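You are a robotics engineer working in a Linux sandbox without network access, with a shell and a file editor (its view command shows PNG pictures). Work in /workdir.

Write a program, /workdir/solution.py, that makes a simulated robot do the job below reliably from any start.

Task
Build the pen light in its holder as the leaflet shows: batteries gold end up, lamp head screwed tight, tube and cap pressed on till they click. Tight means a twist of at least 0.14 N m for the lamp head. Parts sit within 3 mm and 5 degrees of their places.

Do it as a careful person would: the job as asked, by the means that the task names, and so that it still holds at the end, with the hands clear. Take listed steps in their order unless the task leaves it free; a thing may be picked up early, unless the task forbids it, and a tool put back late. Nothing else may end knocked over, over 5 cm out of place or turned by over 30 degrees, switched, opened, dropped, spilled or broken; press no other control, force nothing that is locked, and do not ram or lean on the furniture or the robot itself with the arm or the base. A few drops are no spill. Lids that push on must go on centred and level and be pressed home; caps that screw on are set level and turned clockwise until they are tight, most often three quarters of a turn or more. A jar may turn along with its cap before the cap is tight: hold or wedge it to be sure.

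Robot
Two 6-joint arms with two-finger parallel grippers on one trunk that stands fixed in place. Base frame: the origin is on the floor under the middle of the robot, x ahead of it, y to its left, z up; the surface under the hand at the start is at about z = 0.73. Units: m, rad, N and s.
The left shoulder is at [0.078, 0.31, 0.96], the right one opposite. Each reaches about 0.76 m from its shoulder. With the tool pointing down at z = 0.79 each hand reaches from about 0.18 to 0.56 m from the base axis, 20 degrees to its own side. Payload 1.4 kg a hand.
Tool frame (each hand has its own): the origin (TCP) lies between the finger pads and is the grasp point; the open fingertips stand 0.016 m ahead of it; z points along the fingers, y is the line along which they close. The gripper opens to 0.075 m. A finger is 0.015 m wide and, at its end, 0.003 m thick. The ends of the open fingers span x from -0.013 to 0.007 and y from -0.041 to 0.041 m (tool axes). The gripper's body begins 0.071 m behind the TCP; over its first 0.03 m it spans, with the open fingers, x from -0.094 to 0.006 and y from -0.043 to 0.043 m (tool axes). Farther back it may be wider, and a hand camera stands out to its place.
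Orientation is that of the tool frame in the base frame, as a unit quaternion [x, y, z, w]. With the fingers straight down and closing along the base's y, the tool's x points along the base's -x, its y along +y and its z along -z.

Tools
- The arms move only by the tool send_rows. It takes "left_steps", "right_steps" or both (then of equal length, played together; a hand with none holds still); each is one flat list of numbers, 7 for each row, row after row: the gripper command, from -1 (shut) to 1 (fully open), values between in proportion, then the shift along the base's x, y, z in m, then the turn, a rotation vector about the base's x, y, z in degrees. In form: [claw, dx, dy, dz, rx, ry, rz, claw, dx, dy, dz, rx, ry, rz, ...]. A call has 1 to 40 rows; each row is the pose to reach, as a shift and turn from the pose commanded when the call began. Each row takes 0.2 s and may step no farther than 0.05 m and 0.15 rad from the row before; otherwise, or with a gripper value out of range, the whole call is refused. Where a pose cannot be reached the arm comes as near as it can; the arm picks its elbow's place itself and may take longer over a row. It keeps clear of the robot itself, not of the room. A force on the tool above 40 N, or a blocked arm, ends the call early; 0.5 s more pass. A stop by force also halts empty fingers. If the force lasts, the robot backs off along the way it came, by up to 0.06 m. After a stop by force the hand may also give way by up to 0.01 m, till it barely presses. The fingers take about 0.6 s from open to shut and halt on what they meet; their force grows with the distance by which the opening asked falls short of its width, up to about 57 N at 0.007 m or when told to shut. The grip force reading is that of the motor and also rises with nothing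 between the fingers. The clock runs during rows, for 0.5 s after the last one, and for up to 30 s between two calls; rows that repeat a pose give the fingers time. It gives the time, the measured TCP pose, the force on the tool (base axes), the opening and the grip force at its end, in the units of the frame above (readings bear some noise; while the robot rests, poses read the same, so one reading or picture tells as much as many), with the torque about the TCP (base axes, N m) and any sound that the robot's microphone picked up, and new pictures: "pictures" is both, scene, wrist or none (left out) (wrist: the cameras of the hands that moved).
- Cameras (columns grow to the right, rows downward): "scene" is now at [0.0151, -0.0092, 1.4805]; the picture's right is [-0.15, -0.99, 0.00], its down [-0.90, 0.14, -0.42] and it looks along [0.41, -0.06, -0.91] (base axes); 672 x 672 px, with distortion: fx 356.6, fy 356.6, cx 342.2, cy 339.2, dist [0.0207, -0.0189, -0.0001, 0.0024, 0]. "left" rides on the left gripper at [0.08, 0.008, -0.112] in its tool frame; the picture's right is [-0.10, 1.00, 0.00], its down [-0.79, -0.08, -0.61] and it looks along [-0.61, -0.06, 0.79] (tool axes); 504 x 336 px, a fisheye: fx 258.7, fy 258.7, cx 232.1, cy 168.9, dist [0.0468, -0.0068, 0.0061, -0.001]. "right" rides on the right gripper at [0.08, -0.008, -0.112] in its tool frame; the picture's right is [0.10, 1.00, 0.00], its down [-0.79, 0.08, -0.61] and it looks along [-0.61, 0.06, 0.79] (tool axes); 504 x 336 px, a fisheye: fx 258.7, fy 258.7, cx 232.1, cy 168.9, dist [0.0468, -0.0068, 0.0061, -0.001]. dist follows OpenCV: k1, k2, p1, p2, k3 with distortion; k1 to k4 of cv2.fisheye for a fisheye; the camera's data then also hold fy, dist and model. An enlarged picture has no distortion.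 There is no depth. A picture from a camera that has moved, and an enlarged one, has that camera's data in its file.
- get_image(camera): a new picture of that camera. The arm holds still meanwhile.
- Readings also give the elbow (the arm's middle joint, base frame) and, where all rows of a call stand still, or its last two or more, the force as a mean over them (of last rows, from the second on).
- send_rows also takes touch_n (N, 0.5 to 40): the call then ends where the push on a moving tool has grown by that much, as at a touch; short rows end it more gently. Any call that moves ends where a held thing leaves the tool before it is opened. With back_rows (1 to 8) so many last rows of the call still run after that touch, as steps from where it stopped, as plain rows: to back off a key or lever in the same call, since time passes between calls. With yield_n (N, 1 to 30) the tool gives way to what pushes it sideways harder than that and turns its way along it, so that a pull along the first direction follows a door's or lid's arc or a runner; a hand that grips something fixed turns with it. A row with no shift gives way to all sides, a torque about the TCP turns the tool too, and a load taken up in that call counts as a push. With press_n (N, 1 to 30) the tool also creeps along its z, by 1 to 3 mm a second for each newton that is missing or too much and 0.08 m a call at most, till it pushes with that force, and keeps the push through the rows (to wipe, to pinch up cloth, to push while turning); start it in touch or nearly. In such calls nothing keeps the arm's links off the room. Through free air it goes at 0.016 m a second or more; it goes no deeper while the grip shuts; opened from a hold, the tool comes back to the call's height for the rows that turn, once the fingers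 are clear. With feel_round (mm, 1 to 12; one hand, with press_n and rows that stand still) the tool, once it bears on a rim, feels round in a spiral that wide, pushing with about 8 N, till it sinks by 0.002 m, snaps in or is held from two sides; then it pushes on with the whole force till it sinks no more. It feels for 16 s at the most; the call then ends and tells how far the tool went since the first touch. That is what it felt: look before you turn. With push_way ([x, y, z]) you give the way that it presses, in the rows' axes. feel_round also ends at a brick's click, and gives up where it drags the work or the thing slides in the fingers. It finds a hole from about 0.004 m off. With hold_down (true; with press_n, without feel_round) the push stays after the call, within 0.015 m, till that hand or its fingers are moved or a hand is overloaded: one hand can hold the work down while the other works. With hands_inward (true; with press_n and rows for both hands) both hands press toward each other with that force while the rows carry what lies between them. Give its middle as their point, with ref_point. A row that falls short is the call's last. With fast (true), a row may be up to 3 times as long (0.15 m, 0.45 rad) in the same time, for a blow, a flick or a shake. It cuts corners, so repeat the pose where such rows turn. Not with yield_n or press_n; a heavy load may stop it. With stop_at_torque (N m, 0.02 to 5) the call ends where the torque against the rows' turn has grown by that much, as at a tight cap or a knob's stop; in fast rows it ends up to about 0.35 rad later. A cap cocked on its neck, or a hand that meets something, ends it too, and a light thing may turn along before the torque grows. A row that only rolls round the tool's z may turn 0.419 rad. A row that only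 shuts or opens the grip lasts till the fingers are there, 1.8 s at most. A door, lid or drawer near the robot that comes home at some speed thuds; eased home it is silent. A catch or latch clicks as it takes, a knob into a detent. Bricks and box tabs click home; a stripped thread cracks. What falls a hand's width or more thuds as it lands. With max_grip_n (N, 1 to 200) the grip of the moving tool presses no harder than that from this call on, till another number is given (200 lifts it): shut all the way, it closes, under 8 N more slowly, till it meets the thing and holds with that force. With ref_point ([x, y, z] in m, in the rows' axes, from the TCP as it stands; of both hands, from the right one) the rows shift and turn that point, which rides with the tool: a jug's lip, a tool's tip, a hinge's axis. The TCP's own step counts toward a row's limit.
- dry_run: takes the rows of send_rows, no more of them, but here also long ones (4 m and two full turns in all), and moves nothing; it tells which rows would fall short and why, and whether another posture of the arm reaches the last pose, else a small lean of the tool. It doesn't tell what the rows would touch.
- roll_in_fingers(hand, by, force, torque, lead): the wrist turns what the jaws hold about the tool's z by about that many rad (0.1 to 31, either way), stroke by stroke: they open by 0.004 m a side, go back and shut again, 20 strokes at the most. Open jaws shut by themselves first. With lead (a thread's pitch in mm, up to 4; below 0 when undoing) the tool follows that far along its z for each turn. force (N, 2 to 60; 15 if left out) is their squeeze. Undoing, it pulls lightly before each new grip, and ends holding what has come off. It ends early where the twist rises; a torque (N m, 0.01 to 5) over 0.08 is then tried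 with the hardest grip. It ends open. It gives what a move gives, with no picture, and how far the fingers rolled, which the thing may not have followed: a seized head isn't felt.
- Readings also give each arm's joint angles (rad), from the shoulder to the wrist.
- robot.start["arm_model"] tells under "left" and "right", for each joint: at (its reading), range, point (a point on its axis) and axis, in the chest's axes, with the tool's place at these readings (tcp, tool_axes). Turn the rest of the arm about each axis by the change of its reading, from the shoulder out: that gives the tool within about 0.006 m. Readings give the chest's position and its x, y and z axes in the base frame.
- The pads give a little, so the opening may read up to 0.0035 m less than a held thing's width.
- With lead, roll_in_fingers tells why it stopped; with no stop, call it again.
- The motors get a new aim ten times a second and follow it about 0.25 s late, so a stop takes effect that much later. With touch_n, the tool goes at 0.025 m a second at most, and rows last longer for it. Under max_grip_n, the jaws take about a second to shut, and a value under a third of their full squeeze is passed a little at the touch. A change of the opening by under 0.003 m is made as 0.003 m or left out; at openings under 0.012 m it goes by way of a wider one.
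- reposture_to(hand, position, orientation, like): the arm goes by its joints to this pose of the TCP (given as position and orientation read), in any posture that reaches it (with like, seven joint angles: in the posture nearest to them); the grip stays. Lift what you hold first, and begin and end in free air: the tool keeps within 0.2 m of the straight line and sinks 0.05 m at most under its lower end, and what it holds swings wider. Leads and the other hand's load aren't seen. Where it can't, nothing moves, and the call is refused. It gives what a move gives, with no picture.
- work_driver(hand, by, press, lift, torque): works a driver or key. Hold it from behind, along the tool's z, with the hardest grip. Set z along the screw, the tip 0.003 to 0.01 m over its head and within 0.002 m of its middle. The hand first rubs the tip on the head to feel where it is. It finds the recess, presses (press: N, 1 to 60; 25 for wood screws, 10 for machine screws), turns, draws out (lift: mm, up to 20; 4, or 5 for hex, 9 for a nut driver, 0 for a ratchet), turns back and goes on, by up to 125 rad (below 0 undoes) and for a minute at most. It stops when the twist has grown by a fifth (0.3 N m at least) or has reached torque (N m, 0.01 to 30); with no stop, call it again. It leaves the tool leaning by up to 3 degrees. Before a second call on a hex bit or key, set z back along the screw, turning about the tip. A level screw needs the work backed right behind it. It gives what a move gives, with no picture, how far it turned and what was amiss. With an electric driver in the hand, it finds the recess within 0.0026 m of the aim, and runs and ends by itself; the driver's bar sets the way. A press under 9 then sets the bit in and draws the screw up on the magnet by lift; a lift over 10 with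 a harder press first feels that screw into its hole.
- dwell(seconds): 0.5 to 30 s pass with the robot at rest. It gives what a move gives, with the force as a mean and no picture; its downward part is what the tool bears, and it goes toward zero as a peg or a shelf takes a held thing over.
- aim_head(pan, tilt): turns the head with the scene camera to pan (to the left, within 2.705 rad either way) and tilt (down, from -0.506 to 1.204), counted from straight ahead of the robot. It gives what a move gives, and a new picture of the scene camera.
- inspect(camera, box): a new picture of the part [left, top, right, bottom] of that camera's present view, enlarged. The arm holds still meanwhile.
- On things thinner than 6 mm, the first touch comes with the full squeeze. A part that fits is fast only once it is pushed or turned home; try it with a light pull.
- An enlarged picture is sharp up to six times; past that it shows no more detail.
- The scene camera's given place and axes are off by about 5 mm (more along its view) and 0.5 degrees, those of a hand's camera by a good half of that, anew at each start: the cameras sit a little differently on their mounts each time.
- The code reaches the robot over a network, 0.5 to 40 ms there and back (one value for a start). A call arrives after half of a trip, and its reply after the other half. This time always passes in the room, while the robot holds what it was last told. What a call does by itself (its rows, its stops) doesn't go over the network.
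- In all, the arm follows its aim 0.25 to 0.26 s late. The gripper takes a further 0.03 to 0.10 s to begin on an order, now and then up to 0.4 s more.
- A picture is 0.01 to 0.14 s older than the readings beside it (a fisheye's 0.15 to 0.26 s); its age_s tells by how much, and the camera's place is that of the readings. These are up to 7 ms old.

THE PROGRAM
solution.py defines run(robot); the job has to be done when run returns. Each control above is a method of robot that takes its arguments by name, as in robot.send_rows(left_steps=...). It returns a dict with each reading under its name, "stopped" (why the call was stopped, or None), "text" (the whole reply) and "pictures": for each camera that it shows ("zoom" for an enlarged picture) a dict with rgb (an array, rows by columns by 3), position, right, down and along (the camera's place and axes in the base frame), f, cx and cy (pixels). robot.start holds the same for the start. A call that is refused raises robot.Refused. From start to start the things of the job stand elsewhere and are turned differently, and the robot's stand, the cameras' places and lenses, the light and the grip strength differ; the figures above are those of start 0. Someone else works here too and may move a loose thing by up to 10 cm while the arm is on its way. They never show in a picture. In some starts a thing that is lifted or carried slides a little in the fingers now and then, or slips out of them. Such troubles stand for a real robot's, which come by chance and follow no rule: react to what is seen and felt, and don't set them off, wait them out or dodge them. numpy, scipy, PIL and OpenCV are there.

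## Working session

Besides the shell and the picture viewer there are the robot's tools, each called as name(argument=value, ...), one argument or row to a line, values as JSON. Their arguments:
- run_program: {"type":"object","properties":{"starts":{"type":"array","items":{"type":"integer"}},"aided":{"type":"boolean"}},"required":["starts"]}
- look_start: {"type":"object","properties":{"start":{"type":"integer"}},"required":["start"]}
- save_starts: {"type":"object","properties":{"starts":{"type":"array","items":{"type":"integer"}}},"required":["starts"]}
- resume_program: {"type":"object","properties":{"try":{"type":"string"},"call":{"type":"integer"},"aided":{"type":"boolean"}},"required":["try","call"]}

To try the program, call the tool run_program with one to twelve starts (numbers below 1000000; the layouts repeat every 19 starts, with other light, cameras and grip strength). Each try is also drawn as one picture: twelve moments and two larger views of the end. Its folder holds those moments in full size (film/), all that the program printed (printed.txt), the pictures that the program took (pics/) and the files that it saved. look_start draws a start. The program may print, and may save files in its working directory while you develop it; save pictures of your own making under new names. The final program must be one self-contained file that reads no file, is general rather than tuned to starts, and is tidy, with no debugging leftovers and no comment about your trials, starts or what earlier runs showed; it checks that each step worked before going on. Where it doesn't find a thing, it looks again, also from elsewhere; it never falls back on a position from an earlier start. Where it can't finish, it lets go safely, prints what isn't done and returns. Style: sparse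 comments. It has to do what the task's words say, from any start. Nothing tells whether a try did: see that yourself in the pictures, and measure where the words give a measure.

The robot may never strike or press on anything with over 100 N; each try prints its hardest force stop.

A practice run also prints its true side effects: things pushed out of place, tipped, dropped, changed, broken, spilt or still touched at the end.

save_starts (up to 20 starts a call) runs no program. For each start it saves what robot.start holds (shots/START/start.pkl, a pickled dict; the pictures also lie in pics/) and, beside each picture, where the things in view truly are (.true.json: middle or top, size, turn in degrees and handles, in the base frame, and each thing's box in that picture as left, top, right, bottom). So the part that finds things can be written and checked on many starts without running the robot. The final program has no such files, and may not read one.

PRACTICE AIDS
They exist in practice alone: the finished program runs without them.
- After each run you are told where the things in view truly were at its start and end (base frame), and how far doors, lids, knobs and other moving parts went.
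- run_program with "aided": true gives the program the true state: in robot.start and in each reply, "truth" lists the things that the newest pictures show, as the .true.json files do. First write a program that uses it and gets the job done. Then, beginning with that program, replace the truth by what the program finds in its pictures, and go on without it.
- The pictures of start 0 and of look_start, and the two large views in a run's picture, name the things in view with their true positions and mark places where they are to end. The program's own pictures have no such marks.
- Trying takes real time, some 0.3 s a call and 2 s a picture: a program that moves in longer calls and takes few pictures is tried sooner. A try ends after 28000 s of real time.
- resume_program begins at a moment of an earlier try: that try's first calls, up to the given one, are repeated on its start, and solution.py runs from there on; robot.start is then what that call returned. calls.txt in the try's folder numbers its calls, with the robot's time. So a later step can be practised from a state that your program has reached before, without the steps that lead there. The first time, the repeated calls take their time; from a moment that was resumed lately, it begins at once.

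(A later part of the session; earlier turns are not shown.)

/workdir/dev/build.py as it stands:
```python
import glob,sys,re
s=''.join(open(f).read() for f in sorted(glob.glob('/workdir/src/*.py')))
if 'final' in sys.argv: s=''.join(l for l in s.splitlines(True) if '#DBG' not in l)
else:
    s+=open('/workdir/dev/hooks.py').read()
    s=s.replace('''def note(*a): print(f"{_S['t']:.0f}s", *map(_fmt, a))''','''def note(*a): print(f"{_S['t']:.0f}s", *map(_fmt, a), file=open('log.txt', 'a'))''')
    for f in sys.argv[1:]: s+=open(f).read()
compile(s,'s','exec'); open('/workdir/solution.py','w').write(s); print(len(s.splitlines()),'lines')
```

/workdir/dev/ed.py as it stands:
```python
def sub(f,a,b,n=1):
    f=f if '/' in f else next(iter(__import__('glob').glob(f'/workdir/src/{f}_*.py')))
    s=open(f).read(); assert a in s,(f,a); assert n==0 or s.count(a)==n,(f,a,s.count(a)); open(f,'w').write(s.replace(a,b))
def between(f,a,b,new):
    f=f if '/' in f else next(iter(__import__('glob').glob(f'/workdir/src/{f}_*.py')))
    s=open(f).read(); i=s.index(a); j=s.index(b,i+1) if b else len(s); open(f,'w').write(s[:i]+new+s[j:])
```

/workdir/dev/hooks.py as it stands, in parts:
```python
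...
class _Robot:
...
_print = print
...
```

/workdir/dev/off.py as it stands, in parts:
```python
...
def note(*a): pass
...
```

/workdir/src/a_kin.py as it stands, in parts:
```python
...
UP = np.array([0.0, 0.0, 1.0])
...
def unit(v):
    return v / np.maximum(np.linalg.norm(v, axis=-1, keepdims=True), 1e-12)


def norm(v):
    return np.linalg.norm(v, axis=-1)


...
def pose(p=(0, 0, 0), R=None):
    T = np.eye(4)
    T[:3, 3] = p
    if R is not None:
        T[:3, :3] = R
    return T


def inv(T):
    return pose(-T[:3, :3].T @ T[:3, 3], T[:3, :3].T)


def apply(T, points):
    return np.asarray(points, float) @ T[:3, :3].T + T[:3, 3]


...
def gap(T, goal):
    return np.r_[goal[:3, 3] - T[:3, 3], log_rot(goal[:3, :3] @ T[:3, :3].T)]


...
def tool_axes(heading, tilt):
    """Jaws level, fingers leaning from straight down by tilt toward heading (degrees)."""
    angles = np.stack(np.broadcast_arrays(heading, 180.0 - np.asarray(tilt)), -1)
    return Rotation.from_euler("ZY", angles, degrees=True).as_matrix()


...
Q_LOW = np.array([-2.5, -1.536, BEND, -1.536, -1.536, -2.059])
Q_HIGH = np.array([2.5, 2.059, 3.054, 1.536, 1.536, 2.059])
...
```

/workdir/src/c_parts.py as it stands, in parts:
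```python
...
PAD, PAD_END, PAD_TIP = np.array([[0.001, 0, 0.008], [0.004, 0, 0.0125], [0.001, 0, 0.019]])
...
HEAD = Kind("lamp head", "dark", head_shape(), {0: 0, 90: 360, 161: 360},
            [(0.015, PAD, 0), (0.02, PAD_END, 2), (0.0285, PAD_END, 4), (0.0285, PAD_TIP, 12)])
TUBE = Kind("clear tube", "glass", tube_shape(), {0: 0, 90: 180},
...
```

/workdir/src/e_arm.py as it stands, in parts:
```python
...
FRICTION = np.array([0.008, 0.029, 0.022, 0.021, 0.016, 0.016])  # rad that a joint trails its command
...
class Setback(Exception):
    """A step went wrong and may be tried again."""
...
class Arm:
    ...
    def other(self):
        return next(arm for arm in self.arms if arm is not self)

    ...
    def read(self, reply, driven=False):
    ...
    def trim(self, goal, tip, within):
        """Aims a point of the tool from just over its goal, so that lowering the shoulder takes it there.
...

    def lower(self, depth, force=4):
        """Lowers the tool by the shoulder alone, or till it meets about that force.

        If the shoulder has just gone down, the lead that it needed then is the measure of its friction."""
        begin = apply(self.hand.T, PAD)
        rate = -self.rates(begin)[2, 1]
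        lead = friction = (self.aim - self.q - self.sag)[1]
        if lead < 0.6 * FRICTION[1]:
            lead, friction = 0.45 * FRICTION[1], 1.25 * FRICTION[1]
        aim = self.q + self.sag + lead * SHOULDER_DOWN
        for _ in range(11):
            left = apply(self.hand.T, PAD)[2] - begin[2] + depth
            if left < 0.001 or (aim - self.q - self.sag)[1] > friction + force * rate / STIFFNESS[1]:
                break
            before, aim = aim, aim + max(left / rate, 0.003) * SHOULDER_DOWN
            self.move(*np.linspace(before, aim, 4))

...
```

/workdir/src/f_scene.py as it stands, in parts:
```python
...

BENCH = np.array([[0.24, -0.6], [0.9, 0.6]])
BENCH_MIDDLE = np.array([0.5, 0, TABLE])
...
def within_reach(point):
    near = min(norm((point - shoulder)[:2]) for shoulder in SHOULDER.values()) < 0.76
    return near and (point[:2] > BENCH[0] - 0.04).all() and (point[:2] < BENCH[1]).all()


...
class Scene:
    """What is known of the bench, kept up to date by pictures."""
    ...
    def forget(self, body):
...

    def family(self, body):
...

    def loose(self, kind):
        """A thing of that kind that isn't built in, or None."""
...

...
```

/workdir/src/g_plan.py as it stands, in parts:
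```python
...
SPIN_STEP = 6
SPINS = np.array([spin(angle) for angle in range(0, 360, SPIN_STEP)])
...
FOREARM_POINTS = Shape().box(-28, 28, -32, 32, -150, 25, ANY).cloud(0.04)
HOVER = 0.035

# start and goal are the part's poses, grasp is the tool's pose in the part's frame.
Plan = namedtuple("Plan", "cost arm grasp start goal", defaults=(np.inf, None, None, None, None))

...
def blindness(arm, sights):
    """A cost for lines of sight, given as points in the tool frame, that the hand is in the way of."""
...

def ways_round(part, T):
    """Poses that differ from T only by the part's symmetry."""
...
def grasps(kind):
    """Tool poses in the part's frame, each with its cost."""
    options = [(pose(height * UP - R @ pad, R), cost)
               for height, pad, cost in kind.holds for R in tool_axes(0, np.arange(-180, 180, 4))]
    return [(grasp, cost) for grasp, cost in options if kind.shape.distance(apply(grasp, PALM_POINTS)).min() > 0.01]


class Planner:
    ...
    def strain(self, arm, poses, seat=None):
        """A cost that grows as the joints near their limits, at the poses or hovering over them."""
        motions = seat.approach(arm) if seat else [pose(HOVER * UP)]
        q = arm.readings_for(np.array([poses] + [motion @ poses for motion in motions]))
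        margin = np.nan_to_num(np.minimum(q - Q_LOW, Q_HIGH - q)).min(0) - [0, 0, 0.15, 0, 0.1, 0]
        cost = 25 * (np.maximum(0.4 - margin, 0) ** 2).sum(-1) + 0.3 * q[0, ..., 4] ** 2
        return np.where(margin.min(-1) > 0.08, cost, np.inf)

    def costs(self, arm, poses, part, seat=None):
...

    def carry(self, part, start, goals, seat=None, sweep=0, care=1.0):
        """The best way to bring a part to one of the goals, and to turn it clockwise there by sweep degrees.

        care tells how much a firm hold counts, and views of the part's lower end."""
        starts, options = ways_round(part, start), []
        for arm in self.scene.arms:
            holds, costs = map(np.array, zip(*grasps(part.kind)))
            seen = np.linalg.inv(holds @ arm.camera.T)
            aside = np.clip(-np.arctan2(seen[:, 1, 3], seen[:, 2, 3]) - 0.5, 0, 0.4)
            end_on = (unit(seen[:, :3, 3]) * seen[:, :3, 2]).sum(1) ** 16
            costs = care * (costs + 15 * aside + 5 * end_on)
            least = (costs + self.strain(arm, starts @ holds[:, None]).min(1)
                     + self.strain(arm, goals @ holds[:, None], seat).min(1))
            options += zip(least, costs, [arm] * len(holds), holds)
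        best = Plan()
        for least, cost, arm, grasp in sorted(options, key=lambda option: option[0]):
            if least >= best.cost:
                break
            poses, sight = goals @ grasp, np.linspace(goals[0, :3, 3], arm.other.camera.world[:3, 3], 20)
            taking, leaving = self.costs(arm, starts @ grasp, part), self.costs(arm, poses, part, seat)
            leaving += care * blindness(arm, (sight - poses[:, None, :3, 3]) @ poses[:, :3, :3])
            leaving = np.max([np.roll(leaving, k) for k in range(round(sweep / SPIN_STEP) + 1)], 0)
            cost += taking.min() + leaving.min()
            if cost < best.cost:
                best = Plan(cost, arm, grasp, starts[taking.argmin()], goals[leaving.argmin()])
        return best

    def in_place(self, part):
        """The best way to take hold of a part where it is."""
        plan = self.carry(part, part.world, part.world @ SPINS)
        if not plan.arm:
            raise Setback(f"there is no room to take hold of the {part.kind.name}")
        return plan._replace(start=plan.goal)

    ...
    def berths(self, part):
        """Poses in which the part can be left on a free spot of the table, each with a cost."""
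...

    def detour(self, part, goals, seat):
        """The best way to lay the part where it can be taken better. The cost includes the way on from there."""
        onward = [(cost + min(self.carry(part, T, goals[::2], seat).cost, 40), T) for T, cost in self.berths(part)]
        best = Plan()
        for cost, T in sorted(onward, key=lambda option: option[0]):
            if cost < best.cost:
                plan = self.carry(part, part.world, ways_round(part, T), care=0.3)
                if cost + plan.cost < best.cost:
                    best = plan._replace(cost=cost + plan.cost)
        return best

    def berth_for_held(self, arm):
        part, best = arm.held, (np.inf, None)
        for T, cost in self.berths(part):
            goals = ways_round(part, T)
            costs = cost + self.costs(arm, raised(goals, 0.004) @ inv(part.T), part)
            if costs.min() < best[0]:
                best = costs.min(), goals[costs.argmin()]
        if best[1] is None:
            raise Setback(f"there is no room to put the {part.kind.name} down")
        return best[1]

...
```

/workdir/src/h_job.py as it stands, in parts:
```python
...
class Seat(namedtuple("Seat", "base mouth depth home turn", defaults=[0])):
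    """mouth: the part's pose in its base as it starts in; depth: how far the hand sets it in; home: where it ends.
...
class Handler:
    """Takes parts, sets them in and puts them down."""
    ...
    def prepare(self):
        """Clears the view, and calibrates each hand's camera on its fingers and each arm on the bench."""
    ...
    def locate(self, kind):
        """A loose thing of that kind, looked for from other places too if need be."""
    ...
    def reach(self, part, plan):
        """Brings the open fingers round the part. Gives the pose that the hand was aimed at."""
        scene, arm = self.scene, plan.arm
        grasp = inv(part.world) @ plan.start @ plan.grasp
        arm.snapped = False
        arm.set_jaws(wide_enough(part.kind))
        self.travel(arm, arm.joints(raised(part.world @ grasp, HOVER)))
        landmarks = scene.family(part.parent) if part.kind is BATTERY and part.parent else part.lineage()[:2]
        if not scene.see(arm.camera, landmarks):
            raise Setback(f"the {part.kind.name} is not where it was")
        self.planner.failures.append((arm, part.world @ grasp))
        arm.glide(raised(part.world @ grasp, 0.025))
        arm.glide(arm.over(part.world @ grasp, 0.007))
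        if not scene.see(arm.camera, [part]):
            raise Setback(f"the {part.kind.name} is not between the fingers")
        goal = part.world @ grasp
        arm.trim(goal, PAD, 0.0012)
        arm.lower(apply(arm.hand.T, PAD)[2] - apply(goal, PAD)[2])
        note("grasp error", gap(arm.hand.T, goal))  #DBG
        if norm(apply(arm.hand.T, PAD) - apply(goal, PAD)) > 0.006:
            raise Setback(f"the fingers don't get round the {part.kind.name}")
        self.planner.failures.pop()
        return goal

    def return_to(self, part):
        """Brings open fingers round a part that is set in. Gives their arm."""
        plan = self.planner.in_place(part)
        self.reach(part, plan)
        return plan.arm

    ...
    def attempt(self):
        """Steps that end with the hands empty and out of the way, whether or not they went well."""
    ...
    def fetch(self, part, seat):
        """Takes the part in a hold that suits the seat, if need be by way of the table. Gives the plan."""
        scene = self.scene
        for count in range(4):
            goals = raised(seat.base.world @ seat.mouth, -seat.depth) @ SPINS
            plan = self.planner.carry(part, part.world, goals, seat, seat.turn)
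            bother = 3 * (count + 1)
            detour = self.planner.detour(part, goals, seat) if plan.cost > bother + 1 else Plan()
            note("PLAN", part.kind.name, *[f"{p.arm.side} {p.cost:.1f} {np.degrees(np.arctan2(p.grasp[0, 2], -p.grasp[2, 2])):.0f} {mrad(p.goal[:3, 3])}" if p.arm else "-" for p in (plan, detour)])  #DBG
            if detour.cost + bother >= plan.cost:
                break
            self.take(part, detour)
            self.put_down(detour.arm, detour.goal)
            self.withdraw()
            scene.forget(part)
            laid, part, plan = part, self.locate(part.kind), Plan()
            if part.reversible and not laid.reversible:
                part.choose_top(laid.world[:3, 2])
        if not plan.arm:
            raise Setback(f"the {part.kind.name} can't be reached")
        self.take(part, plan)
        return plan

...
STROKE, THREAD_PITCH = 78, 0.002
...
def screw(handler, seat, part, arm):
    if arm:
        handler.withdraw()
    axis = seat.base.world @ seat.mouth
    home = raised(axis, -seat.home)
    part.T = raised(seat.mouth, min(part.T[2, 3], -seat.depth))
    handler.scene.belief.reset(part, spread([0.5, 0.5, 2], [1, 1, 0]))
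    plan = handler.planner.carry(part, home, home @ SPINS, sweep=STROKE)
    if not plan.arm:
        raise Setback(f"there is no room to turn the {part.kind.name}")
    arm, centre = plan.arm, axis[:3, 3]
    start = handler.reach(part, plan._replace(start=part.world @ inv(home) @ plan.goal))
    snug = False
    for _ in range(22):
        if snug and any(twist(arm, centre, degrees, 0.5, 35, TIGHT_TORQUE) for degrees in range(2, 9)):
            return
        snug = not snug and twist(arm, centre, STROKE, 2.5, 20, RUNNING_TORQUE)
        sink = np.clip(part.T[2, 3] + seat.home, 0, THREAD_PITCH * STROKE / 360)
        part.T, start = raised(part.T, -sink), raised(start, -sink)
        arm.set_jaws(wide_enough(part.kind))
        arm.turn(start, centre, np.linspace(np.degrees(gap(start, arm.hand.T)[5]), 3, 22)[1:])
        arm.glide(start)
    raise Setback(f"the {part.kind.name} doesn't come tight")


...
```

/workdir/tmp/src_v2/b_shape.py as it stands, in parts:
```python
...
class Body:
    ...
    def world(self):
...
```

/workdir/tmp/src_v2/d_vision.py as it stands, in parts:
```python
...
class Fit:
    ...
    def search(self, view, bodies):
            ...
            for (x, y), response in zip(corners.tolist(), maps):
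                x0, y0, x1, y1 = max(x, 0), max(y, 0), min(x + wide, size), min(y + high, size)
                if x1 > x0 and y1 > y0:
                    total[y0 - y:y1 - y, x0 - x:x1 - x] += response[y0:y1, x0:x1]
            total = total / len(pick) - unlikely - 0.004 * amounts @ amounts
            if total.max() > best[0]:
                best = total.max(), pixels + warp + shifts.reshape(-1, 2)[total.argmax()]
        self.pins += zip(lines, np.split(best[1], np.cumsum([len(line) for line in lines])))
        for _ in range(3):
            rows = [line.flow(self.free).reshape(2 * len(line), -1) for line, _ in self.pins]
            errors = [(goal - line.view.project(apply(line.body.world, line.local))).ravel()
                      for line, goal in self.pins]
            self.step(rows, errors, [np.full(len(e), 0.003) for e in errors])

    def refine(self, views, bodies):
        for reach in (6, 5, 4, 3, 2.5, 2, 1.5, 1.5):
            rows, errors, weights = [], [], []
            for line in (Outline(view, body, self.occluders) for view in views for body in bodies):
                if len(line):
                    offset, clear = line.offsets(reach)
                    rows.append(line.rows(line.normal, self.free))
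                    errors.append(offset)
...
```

View /workdir/tmp/a.png

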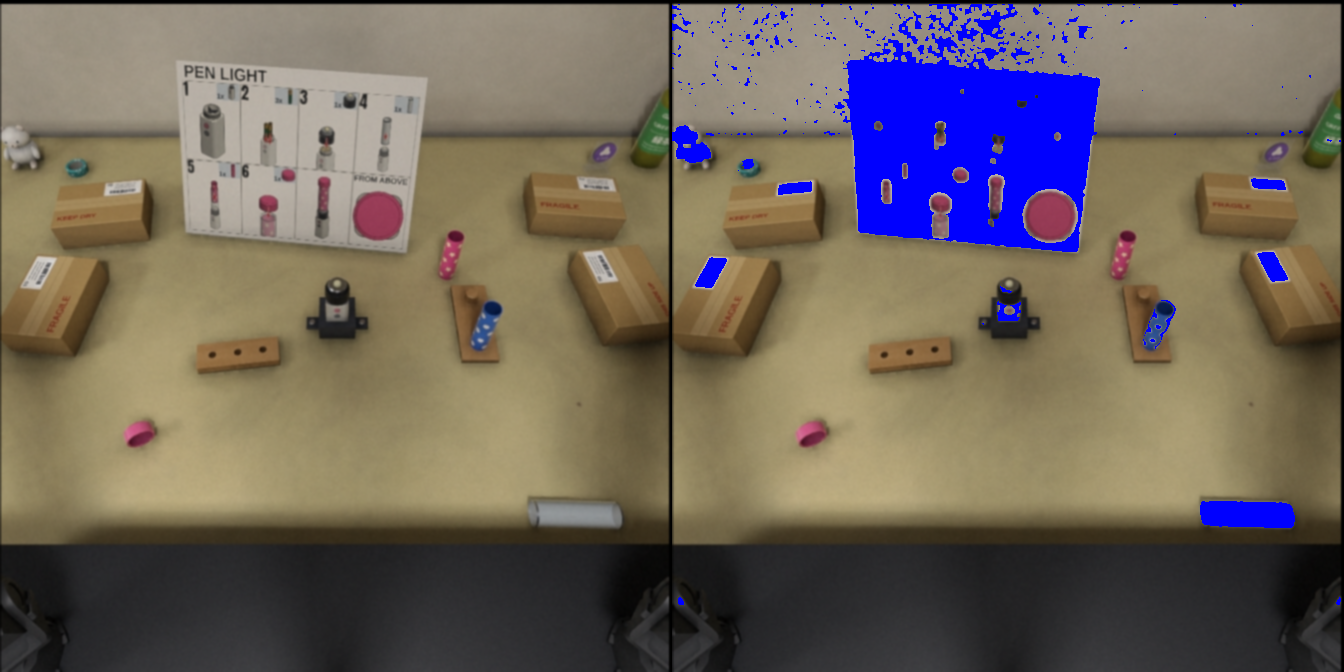

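```bash
cd /workdir && cat > tmp/e.py <<'EOF'
exec(open('dev/ed.py').read())
sub('f','BENCH = np.array([[0.24, -0.6], [0.9, 0.6]])','BENCH = np.array([[0.21, -0.66], [0.9, 0.66]])')
sub('f','BENCH[0] - 0.04','BENCH[0] - 0.07')
sub('c','(0.0285, PAD_END, 4), (0.0285, PAD_TIP, 12)','(0.03, PAD_END, 4), (0.0295, PAD_TIP, 12)')
sub('g','''    options = [(pose(height * UP - R @ pad, R), cost)
               for height, pad, cost in kind.holds for R in tool_axes(0, np.arange(-180, 180, 4))]
''','''    turns = tool_axes(0, np.arange(-180, 180, 4 if kind.height > 0.04 else 2))
    options = [(pose(height * UP - R @ pad, R), cost) for height, pad, cost in kind.holds for R in turns]
''')
sub('g','''        margin = np.nan_to_num(np.minimum(q - Q_LOW, Q_HIGH - q)).min(0) - [0, 0, 0.15, 0, 0.1, 0]
        cost = 25 * (np.maximum(0.4 - margin, 0) ** 2).sum(-1) + 0.3 * q[0, ..., 4] ** 2
        return np.where(margin.min(-1) > 0.08, cost, np.inf)
''','''        margin = np.nan_to_num(np.minimum(q - Q_LOW, Q_HIGH - q)).min(0)
        cost = 25 * (np.maximum(EASY_MARGIN - margin, 0) ** 2).sum(-1) + 0.3 * q[0, ..., 4] ** 2
        return np.where((margin > LEAST_MARGIN).all(-1), cost, np.inf)
''')
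sub('g','''HOVER = 0.035
''','''HOVER = 0.035
EASY_MARGIN = np.array([0.4, 0.4, 0.55, 0.4, 0.5, 0.4])  # rad from the joints' limits
LEAST_MARGIN = np.array([0.08, 0.08, 0.18, 0.08, 0.18, 0.08])
''')
between('g','    def carry(','    def in_place(','''    def carrier(self, part, goals, seat=None, sweep=0, care=1.0):
        """A function that gives the best way to bring the part from a pose to one of the goals.

        sweep: by how many degrees it is to be turned clockwise there.
        care: how much a firm hold counts, and views of the part's lower end."""
        holds, hold_costs = map(np.array, zip(*grasps(part.kind)))
        options = []
        for arm in self.scene.arms:
            seen = np.linalg.inv(holds @ arm.camera.T)
            aside = np.clip(-np.arctan2(seen[:, 1, 3], seen[:, 2, 3]) - 0.5, 0, 0.4)
            end_on = (unit(seen[:, :3, 3]) * seen[:, :3, 2]).sum(1) ** 16
            costs = care * (hold_costs + 15 * aside + 5 * end_on)
            least = costs + self.strain(arm, goals @ holds[:, None], seat).min(1)
            options += [(least[k], costs[k], arm, k) for k in np.flatnonzero(np.isfinite(least))]
        options.sort(key=lambda option: option[0])

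        @lru_cache(None)
        def leaving(arm, k):
            poses, sight = goals @ holds[k], np.linspace(goals[0, :3, 3], arm.other.camera.world[:3, 3], 20)
            costs = self.costs(arm, poses, part, seat)
            if seat:
                costs += blindness(arm, (sight - poses[:, None, :3, 3]) @ poses[:, :3, :3])
            costs = np.max([np.roll(costs, n) for n in range(round(sweep / SPIN_STEP) + 1)], 0)
            return costs.min(), goals[costs.argmin()]

        def carry(start, limit=np.inf):
            starts, best = ways_round(part, start), Plan(limit)
            for least, cost, arm, k in options:
                if least >= best.cost:
                    break
                strain = self.strain(arm, starts @ holds[k]).min()
                if least + strain < best.cost and cost + leaving(arm, k)[0] + strain < best.cost:
                    taking, (onward, goal) = self.costs(arm, starts @ holds[k], part), leaving(arm, k)
                    if cost + taking.min() + onward < best.cost:
                        best = Plan(cost + taking.min() + onward, arm, holds[k], starts[taking.argmin()], goal)
            return best

        return carry

''')
sub('g','plan = self.carry(part, part.world, part.world @ SPINS)','plan = self.carrier(part, part.world @ SPINS)(part.world)')
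between('g','    def detour(','    def berth_for_held(','''    def detour(self, part, carry_on, limit):
        """The best way to lay the part where it can be taken better. The cost includes the way on from there."""
        carry_back, best = self.carrier(part, ways_round(part, part.world), care=0.3), Plan(limit)
        for T, cost in sorted(self.berths(part), key=lambda berth: berth[1]):
            back = carry_back(T, best.cost - cost)
            if back.arm:
                cost += back.cost + carry_on(T, min(best.cost - cost - back.cost, 40)).cost
                if cost < best.cost - 0.01:
                    best = back._replace(cost=cost, start=back.goal, goal=back.start)
        return best

''')
between('h','''            plan = self.planner.carry(part, part.world, goals, seat, seat.turn)''','''            note("PLAN"''','''            carry = self.planner.carrier(part, goals, seat, seat.turn)
            plan, bother = carry(part.world), 3 * (count + 1)
            detour = self.planner.detour(part, carry, plan.cost - bother) if plan.cost > bother + 1 else Plan()
''')
sub('h','if detour.cost + bother >= plan.cost:','if not detour.arm:')
sub('h','handler.planner.carry(part, home, home @ SPINS, sweep=STROKE)','handler.planner.carrier(part, home @ SPINS, sweep=STROKE)(home)')
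between('h','''        arm.trim(goal, PAD, 0.0012)''','''    def return_to(''','''        for _ in range(3):
            arm.trim(goal, PAD, 0.0012)
            arm.lower(apply(arm.hand.T, PAD)[2] - apply(goal, PAD)[2], within=0.002)
            note("grasp error", gap(arm.hand.T, goal))  #DBG
            miss = apply(arm.hand.T, PAD) - apply(goal, PAD)
            if miss[2] > -0.004:
                break
        if norm(miss) > 0.006:
            raise Setback(f"the fingers don't get round the {part.kind.name}")
        self.planner.failures.pop()
        return goal

''')
sub('e','def lower(self, depth, force=4):','def lower(self, depth, force=4, within=0.001):')
sub('e','if left < 0.001 or','if left < within or')
sub('e','lead, friction = 0.45 * FRICTION[1]','lead, friction = 0.7 * FRICTION[1]')
sub('e','for _ in range(11):','for _ in range(9):')
EOF
python3 tmp/e.py && python3 dev/build.py && cat dev/plan_test.py
```

```text
1909 lines
exec(open('/workdir/dev/off.py').read().split("if __name__")[0])
def truth_scene(k):
    S=Scene(Off(0)); S.distances=np.ones((2,2,2)); tr={}
    for n in (k,k+19,k+38):
        for f in glob.glob(f'shots/{n}/pics/*.true.json'):
            j=json.load(open(f))
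            for x in (j if isinstance(j,list) else j['things']): tr.setdefault(x['name'],x)
    for x in (LAY[str(k)] if isinstance(LAY,dict) else LAY[k]): tr.setdefault(x['name'],x)
    at=lambda nm: pose([*tr[nm]['centre'][:2],TABLE])
    H=S.add(Part(HOLDER,pose([0.045,.23,0])@at('blue liner')),spread(1,1)); G=S.add(Part(GRIP,NECK,H),spread(1,1))
    S.add(Part(LINER,at('blue liner')),spread(1,1))
    P={K.name:S.add(Part(K,at(K.name)@(spin(tr[K.name]['yaw']+90)@list(K.resting_poses(30))[1] if K is TUBE else pose())),spread(1,1)) for K in (HEAD,TUBE,LINER,CAP)}
    B=[]
    if 'battery block' in tr:
        b=S.add(Part(BLOCK,at('battery block')@spin(tr['battery block']['yaw'])),spread(1,1)); B=[S.add(Part(BATTERY,T,b),spread(1,1)) for T in SLOTS]
    for a,m in zip(S.arms,(1,-1)):
        a.hand.T=pose([.29,m*.385,.99],tool_axes(-m*52,45)); a.q=joints_for(a.side,a.hand.T)
    return S,G,B,P
sh=lambda r: f"{r.arm.side[0]} {r.cost:4.1f} t{np.degrees(np.arctan2(r.grasp[0,2],-r.grasp[2,2])):4.0f} h{apply(r.grasp,PAD)[2]*1e3:3.0f}" if r.arm else '-'*17
if __name__=='__main__':
  for k in map(int,sys.argv[1:]):
    S,G,B,P=truth_scene(k); pl=Planner(S); o=[]; t=time.time()
    for p,z,d in [(b,0,.019) for b in B[:1]]+[(P['lamp head'],0,.006),(P['clear tube'],.02,.007),(P['pink liner'],.124,.07),(P['end cap'],.124,.011)]:
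        if p.kind is HEAD: [S.forget(b) for b in B]
        goals=raised(G.world,z-d)@SPINS
        seat=Seat(G,pose(z*UP),d,0,22*(z>.1)); r=pl.carry(p,p.world,goals,seat,seat.turn); o.append(sh(r))
        if r.cost>4: r=pl.detour(p,goals,seat); o[-1]+=' => '+sh(r)+(f' up{r.goal[2,2]:.0f}' if r.arm else '')
        p.T,p.parent=raised(G.world,z-d-(.027 if p.kind in(LINER,BATTERY) else 0)),None
    print(f'{k:2}',' | '.join(o),round(time.time()-t,1))
```

```bash
cd /workdir && sed -i 's/r=pl.carry(p,p.world,goals,seat,seat.turn)/c=pl.carrier(p,goals,seat,seat.turn); r=c(p.world)/; s/r=pl.detour(p,goals,seat)/r=pl.detour(p,c,r.cost-3)/' dev/plan_test.py && timeout 560 python3 dev/plan_test.py 0 9 14 15 17 2>&1 | cut -c1-220 | tail -12
cat > dev/exp19.py <<'EOF'

def run(robot):
    robot=_Robot(robot)
    try:
        H=Handler(Scene(robot)); grip=H.scene.family(H.prepare())[1]; ok=False
        for _ in range(5):
            with H.attempt():
                H.fetch(H.locate(HEAD),Seat(grip, pose(), 0.006, 0.012)); ok=True
            if ok: break
            if H.scene.loose(HEAD): H.scene.forget(H.scene.loose(HEAD))
            for t in [t for t in H.scene.things if t.kind is HEAD]: H.scene.forget(t)
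    except Exception: _print(_tb.format_exc()[-400:])
EOF
python3 dev/build.py dev/exp19.py
```

```text
 0 r  0.0 t  44 h 37 | l  0.0 t  48 h 15 | r  4.4 t  72 h 64 => l  0.5 t 124 h 50 up0 | r  0.4 t  36 h 90 | r  0.2 t  48 h 13 2.7
 9 l  0.0 t  32 h 15 | r 14.3 t -52 h 60 => r  5.1 t 140 h 98 up0 | l  0.9 t  44 h 90 | r  0.2 t  48 h 13 11.9
14 l  0.0 t  40 h 37 | r  8.0 t  60 h 35 => ----------------- | r  0.0 t  72 h 50 | r  1.0 t  44 h 90 | l  0.2 t  48 h 13 4.2
15 r  0.0 t  48 h 37 | l  0.0 t  46 h 15 | r  0.0 t  84 h 50 | r  2.5 t  64 h 90 | r  4.8 t  52 h 13 => ----------------- 2.8
17 r  0.0 t  52 h 37 | l  0.0 t  32 h 15 | l  6.7 t  88 h 63 => l  2.8 t -88 h 57 up-0 | r  1.3 t  48 h 90 | r  0.2 t  48 h 13 6.2
1921 lines
```

```bash
cd /workdir && sed -i 's/(0.03, PAD_END, 4), (0.0295, PAD_TIP, 12)/(0.03, PAD_END, 7), (0.0295, PAD_TIP, 15)/' src/c_parts.py && python3 dev/build.py dev/exp19.py
```

```text
1921 lines
```

run_program(
  starts=[14,33,52,71],
  aided=true,
)

```text
start 14: the program ran to its end; ended at 188 s after 95 calls; force stops 0; side effects: none; picture: runs/062_start14/film.png
truly, at the start (base frame, m): slim battery middle [0.489, 0.155, 0.757], turned -100.0 degrees; slim battery middle [0.482, 0.115, 0.757], turned -100.0 degrees; slim battery middle [0.475, 0.076, 0.757], turned -100.0 degrees; pink liner middle [0.624, -0.179, 0.78], turned -58.0 degrees; lamp head middle [0.741, -0.051, 0.748], turned 103.0 degrees; clear tube middle [0.359, -0.234, 0.747], turned 91.0 degrees; end cap middle [0.525, -0.177, 0.739], turned -89.0 degrees; battery block middle [0.482, 0.115, 0.739], turned -100.0 degrees; blue liner middle [0.49, -0.28, 0.79], turned -90.0 degrees; small parcel middle [0.575, -0.53, 0.76],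 turned 7.0 degrees; pen light grip middle [0.535, -0.05, 0.777], turned -90.0 degrees; peg block middle [0.535, -0.28, 0.744], turned -90.0 degrees
truly, at the end (base frame, m): slim battery middle [0.489, 0.155, 0.757], turned -100.0 degrees; slim battery middle [0.482, 0.115, 0.757], turned -100.0 degrees; slim battery middle [0.475, 0.076, 0.757], turned -100.0 degrees; pink liner middle [0.624, -0.179, 0.78], turned -58.0 degrees; lamp head middle [0.329, 0.196, 0.748], turned 137.0 degrees; clear tube middle [0.359, -0.234, 0.747], turned 91.0 degrees; end cap middle [0.525, -0.177, 0.739], turned -89.0 degrees; blue liner middle [0.49, -0.28, 0.79], turned -90.0 degrees; small parcel middle [0.555, 0.42, 0.76], turned -6.0 degrees; peg block middle [0.535, -0.28, 0.744], turned -90.0 degrees; small parcel middle [0.575, -0.53, 0.76], turned 7.0 degrees; battery block middle [0.482, 0.115, 0.739], turned -100.0 degrees

start 33: the program ran to its end; ended at 85 s after 42 calls; force stops 0; side effects: none; picture: runs/062_start33/film.png
truly, at the start (base frame, m): slim battery middle [0.489, 0.155, 0.757], turned -100.0 degrees; slim battery middle [0.482, 0.115, 0.757], turned -100.0 degrees; slim battery middle [0.475, 0.076, 0.757], turned -100.0 degrees; pink liner middle [0.624, -0.179, 0.78], turned -58.0 degrees; lamp head middle [0.741, -0.051, 0.748], turned 103.0 degrees; clear tube middle [0.359, -0.234, 0.747], turned 91.0 degrees; end cap middle [0.525, -0.177, 0.739], turned -89.0 degrees; battery block middle [0.482, 0.115, 0.739], turned -100.0 degrees; blue liner middle [0.49, -0.28, 0.79], turned -90.0 degrees; pen light grip middle [0.535, -0.05, 0.777], turned -90.0 degrees; small parcel middle [0.575, -0.53, 0.76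], turned 7.0 degrees; peg block middle [0.535, -0.28, 0.744], turned -90.0 degrees; small parcel middle [0.555, 0.42, 0.76], turned -6.0 degrees
truly, at the end (base frame, m): slim battery middle [0.489, 0.155, 0.757], turned -100.0 degrees; slim battery middle [0.482, 0.115, 0.757], turned -100.0 degrees; slim battery middle [0.475, 0.076, 0.757], turned -100.0 degrees; pink liner middle [0.624, -0.179, 0.78], turned -58.0 degrees; lamp head middle [0.753, -0.046, 0.748], turned 97.0 degrees; clear tube middle [0.359, -0.234, 0.747], turned 91.0 degrees; end cap middle [0.525, -0.177, 0.739], turned -89.0 degrees; blue liner middle [0.49, -0.28, 0.79], turned -90.0 degrees; small parcel middle [0.555, 0.42, 0.76], turned -6.0 degrees; peg block middle [0.535, -0.28, 0.744], turned -90.0 degrees; small parcel middle [0.575, -0.53, 0.76], turned 7.0 degrees; battery block middle [0.482, 0.115, 0.739], turned -100.0 degrees
Looking again: the fingers missed the lamp head.
Looking again: the lamp head can't be reached.
Looking again: the lamp head can't be reached.
Looking again: the lamp head can't be reached.
Looking again: the lamp head can't be reached.

start 52: the program ran to its end; ended at 188 s after 88 calls; force stops 0; side effects: none; picture: runs/062_start52/film.png
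truly, at the start (base frame, m): slim battery middle [0.489, 0.155, 0.757], turned -100.0 degrees; slim battery middle [0.482, 0.115, 0.757], turned -100.0 degrees; slim battery middle [0.475, 0.076, 0.757], turned -100.0 degrees; pink liner middle [0.624, -0.179, 0.78], turned -58.0 degrees; lamp head middle [0.741, -0.051, 0.748], turned 103.0 degrees; clear tube middle [0.359, -0.234, 0.747], turned 91.0 degrees; end cap middle [0.525, -0.177, 0.739], turned -89.0 degrees; small parcel middle [0.555, 0.42, 0.76], turned -6.0 degrees; blue liner middle [0.49, -0.28, 0.79], turned -90.0 degrees; small parcel middle [0.575, -0.53, 0.76], turned 7.0 degrees; peg block middle [0.535, -0.28, 0.744], turned -90.0 degrees
truly, at the end (base frame, m): slim battery middle [0.489, 0.155, 0.757], turned -100.0 degrees; slim battery middle [0.482, 0.115, 0.757], turned -100.0 degrees; slim battery middle [0.475, 0.076, 0.757], turned -100.0 degrees; pink liner middle [0.624, -0.179, 0.78], turned -58.0 degrees; lamp head middle [0.755, -0.041, 0.748], turned 96.0 degrees; clear tube middle [0.359, -0.234, 0.747], turned 91.0 degrees; end cap middle [0.525, -0.177, 0.739], turned -89.0 degrees; blue liner middle [0.49, -0.28, 0.79], turned -90.0 degrees; small parcel middle [0.555, 0.42, 0.76], turned -6.0 degrees; peg block middle [0.535, -0.28, 0.744], turned -90.0 degrees; small parcel middle [0.575, -0.53, 0.76], turned 7.0 degrees; battery block middle [0.482, 0.115, 0.739], turned -100.0 degrees
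Looking again: the fingers don't get round the lamp head.
Looking again: the fingers missed the lamp head.
Looking again: the lamp head can't be reached.
Looking again: the lamp head can't be reached.
Looking again: the lamp head can't be reached.

start 71: the program ran to its end; ended at 134 s after 70 calls; force stops 0; side effects: none; picture: runs/062_start71/film.png
truly, at the start (base frame, m): slim battery middle [0.489, 0.155, 0.757], turned -100.0 degrees; slim battery middle [0.482, 0.115, 0.757], turned -100.0 degrees; slim battery middle [0.475, 0.076, 0.757], turned -100.0 degrees; pink liner middle [0.624, -0.179, 0.78], turned -58.0 degrees; lamp head middle [0.741, -0.051, 0.748], turned 103.0 degrees; clear tube middle [0.359, -0.234, 0.747], turned 91.0 degrees; end cap middle [0.525, -0.177, 0.739], turned -89.0 degrees; battery block middle [0.482, 0.115, 0.739], turned -100.0 degrees; blue liner middle [0.49, -0.28, 0.79], turned -90.0 degrees; pen light grip middle [0.535, -0.05, 0.777], turned -90.0 degrees; small parcel middle [0.575, -0.53, 0.76], turned 7.0 degrees; peg block middle [0.535, -0.28, 0.744], turned -90.0 degrees; small parcel middle [0.555, 0.42, 0.76], turned -6.0 degrees
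truly, at the end (base frame, m): slim battery middle [0.489, 0.155, 0.757], turned -100.0 degrees; slim battery middle [0.482, 0.115, 0.757], turned -100.0 degrees; slim battery middle [0.475, 0.076, 0.757], turned -100.0 degrees; pink liner middle [0.624, -0.179, 0.78], turned -58.0 degrees; lamp head middle [0.364, -0.408, 0.749], turned 120.0 degrees; clear tube middle [0.359, -0.234, 0.747], turned 91.0 degrees; end cap middle [0.525, -0.177, 0.739], turned -89.0 degrees; blue liner middle [0.49, -0.28, 0.79], turned -90.0 degrees; small parcel middle [0.555, 0.42, 0.76], turned -6.0 degrees; peg block middle [0.535, -0.28, 0.744], turned -90.0 degrees; small parcel middle [0.575, -0.53, 0.76], turned 7.0 degrees; battery block middle [0.482, 0.115, 0.739], turned -100.0 degrees
```

```bash
cd /workdir; for s in 14 33 52 71; do echo $s; dev/g $s 'PLAN|grasp err|width|in hand|PRINT|REJ' | head -14; done
```

```text
14
11s PLAN lamp head right 10.3 60 [529, -47, 815] right 6.5 58 [320, 200, 730]
79s grasp error [3.2 -0.3 8.1 0.3 -0.9 0.1]
85s grasp error [-0.3 -0.3 -1.8 -0.1 0.3]
88s width 27.9
93s in hand [0.6 0.1 0.8 -0.0 1.3]
122s PLAN lamp head right 0.0 34 [529, -47, 815] -
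149s grasp error [-0.2 1.3 0.9 0.7 -0.5 1.0]
152s width 36.8
157s in hand [-1.5 0.2 -1.4 -0.4 -1.4 0.2]
33
11s PLAN lamp head right 14.1 62 [546, -54, 815] right 9.8 60 [360, -382, 749]
48s grasp error [2.4 1.2 1.9 0.5 -0.3 -1.9]
52s width 0.00
52s PRINT Looking again: the fingers missed the lamp head.
70s PLAN lamp head - -
70s PRINT Looking again: the lamp head can't be reached.
70s PLAN lamp head - -
70s PRINT Looking again: the lamp head can't be reached.
70s PLAN lamp head - -
70s PRINT Looking again: the lamp head can't be reached.
70s PLAN lamp head - -
70s PRINT Looking again: the lamp head can't be reached.
52
10s PLAN lamp head right 12.1 60 [534, -49, 815] right 7.9 58 [360, 240, 730]
64s grasp error [1.2 1.8 6.7 0.0 -0.2 0.1]
90s grasp error [-0.0 0.2 7.0 0.0 0.0]
107s grasp error [3.7 1.3 10.4 0.5 -0.9 0.2]
107s PRINT Looking again: the fingers don't get round the lamp head.
118s PLAN lamp head right 17.2 62 [534, -48, 815] right 12.8 58 [360, 240, 730]
162s grasp error [0.9 -0.4 2.2 0.1 -0.2 -0.1]
165s width 0.00
165s PRINT Looking again: the fingers missed the lamp head.
179s PLAN lamp head - -
179s PRINT Looking again: the lamp head can't be reached.
179s PLAN lamp head - -
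179s PRINT Looking again: the lamp head can't be reached.
179s PLAN lamp head - -
71
11s PLAN lamp head right 13.6 62 [540, -43, 815] right 9.4 60 [369, -95, 749]
40s grasp error [1.4 -0.4 2.9 0.2 -0.1 -0.9]
43s width 28.1
47s in hand [0.0 0.0 -0.8 0.0 0.6]
82s PLAN lamp head right 0.0 70 [540, -44, 815] -
104s grasp error [-0.5 0.1 -1.2 0.7 -0.3 0.4]
106s width 37.1
109s in hand [0.4 0.0 -2.0 -0.0 -2.0 0.1]
```

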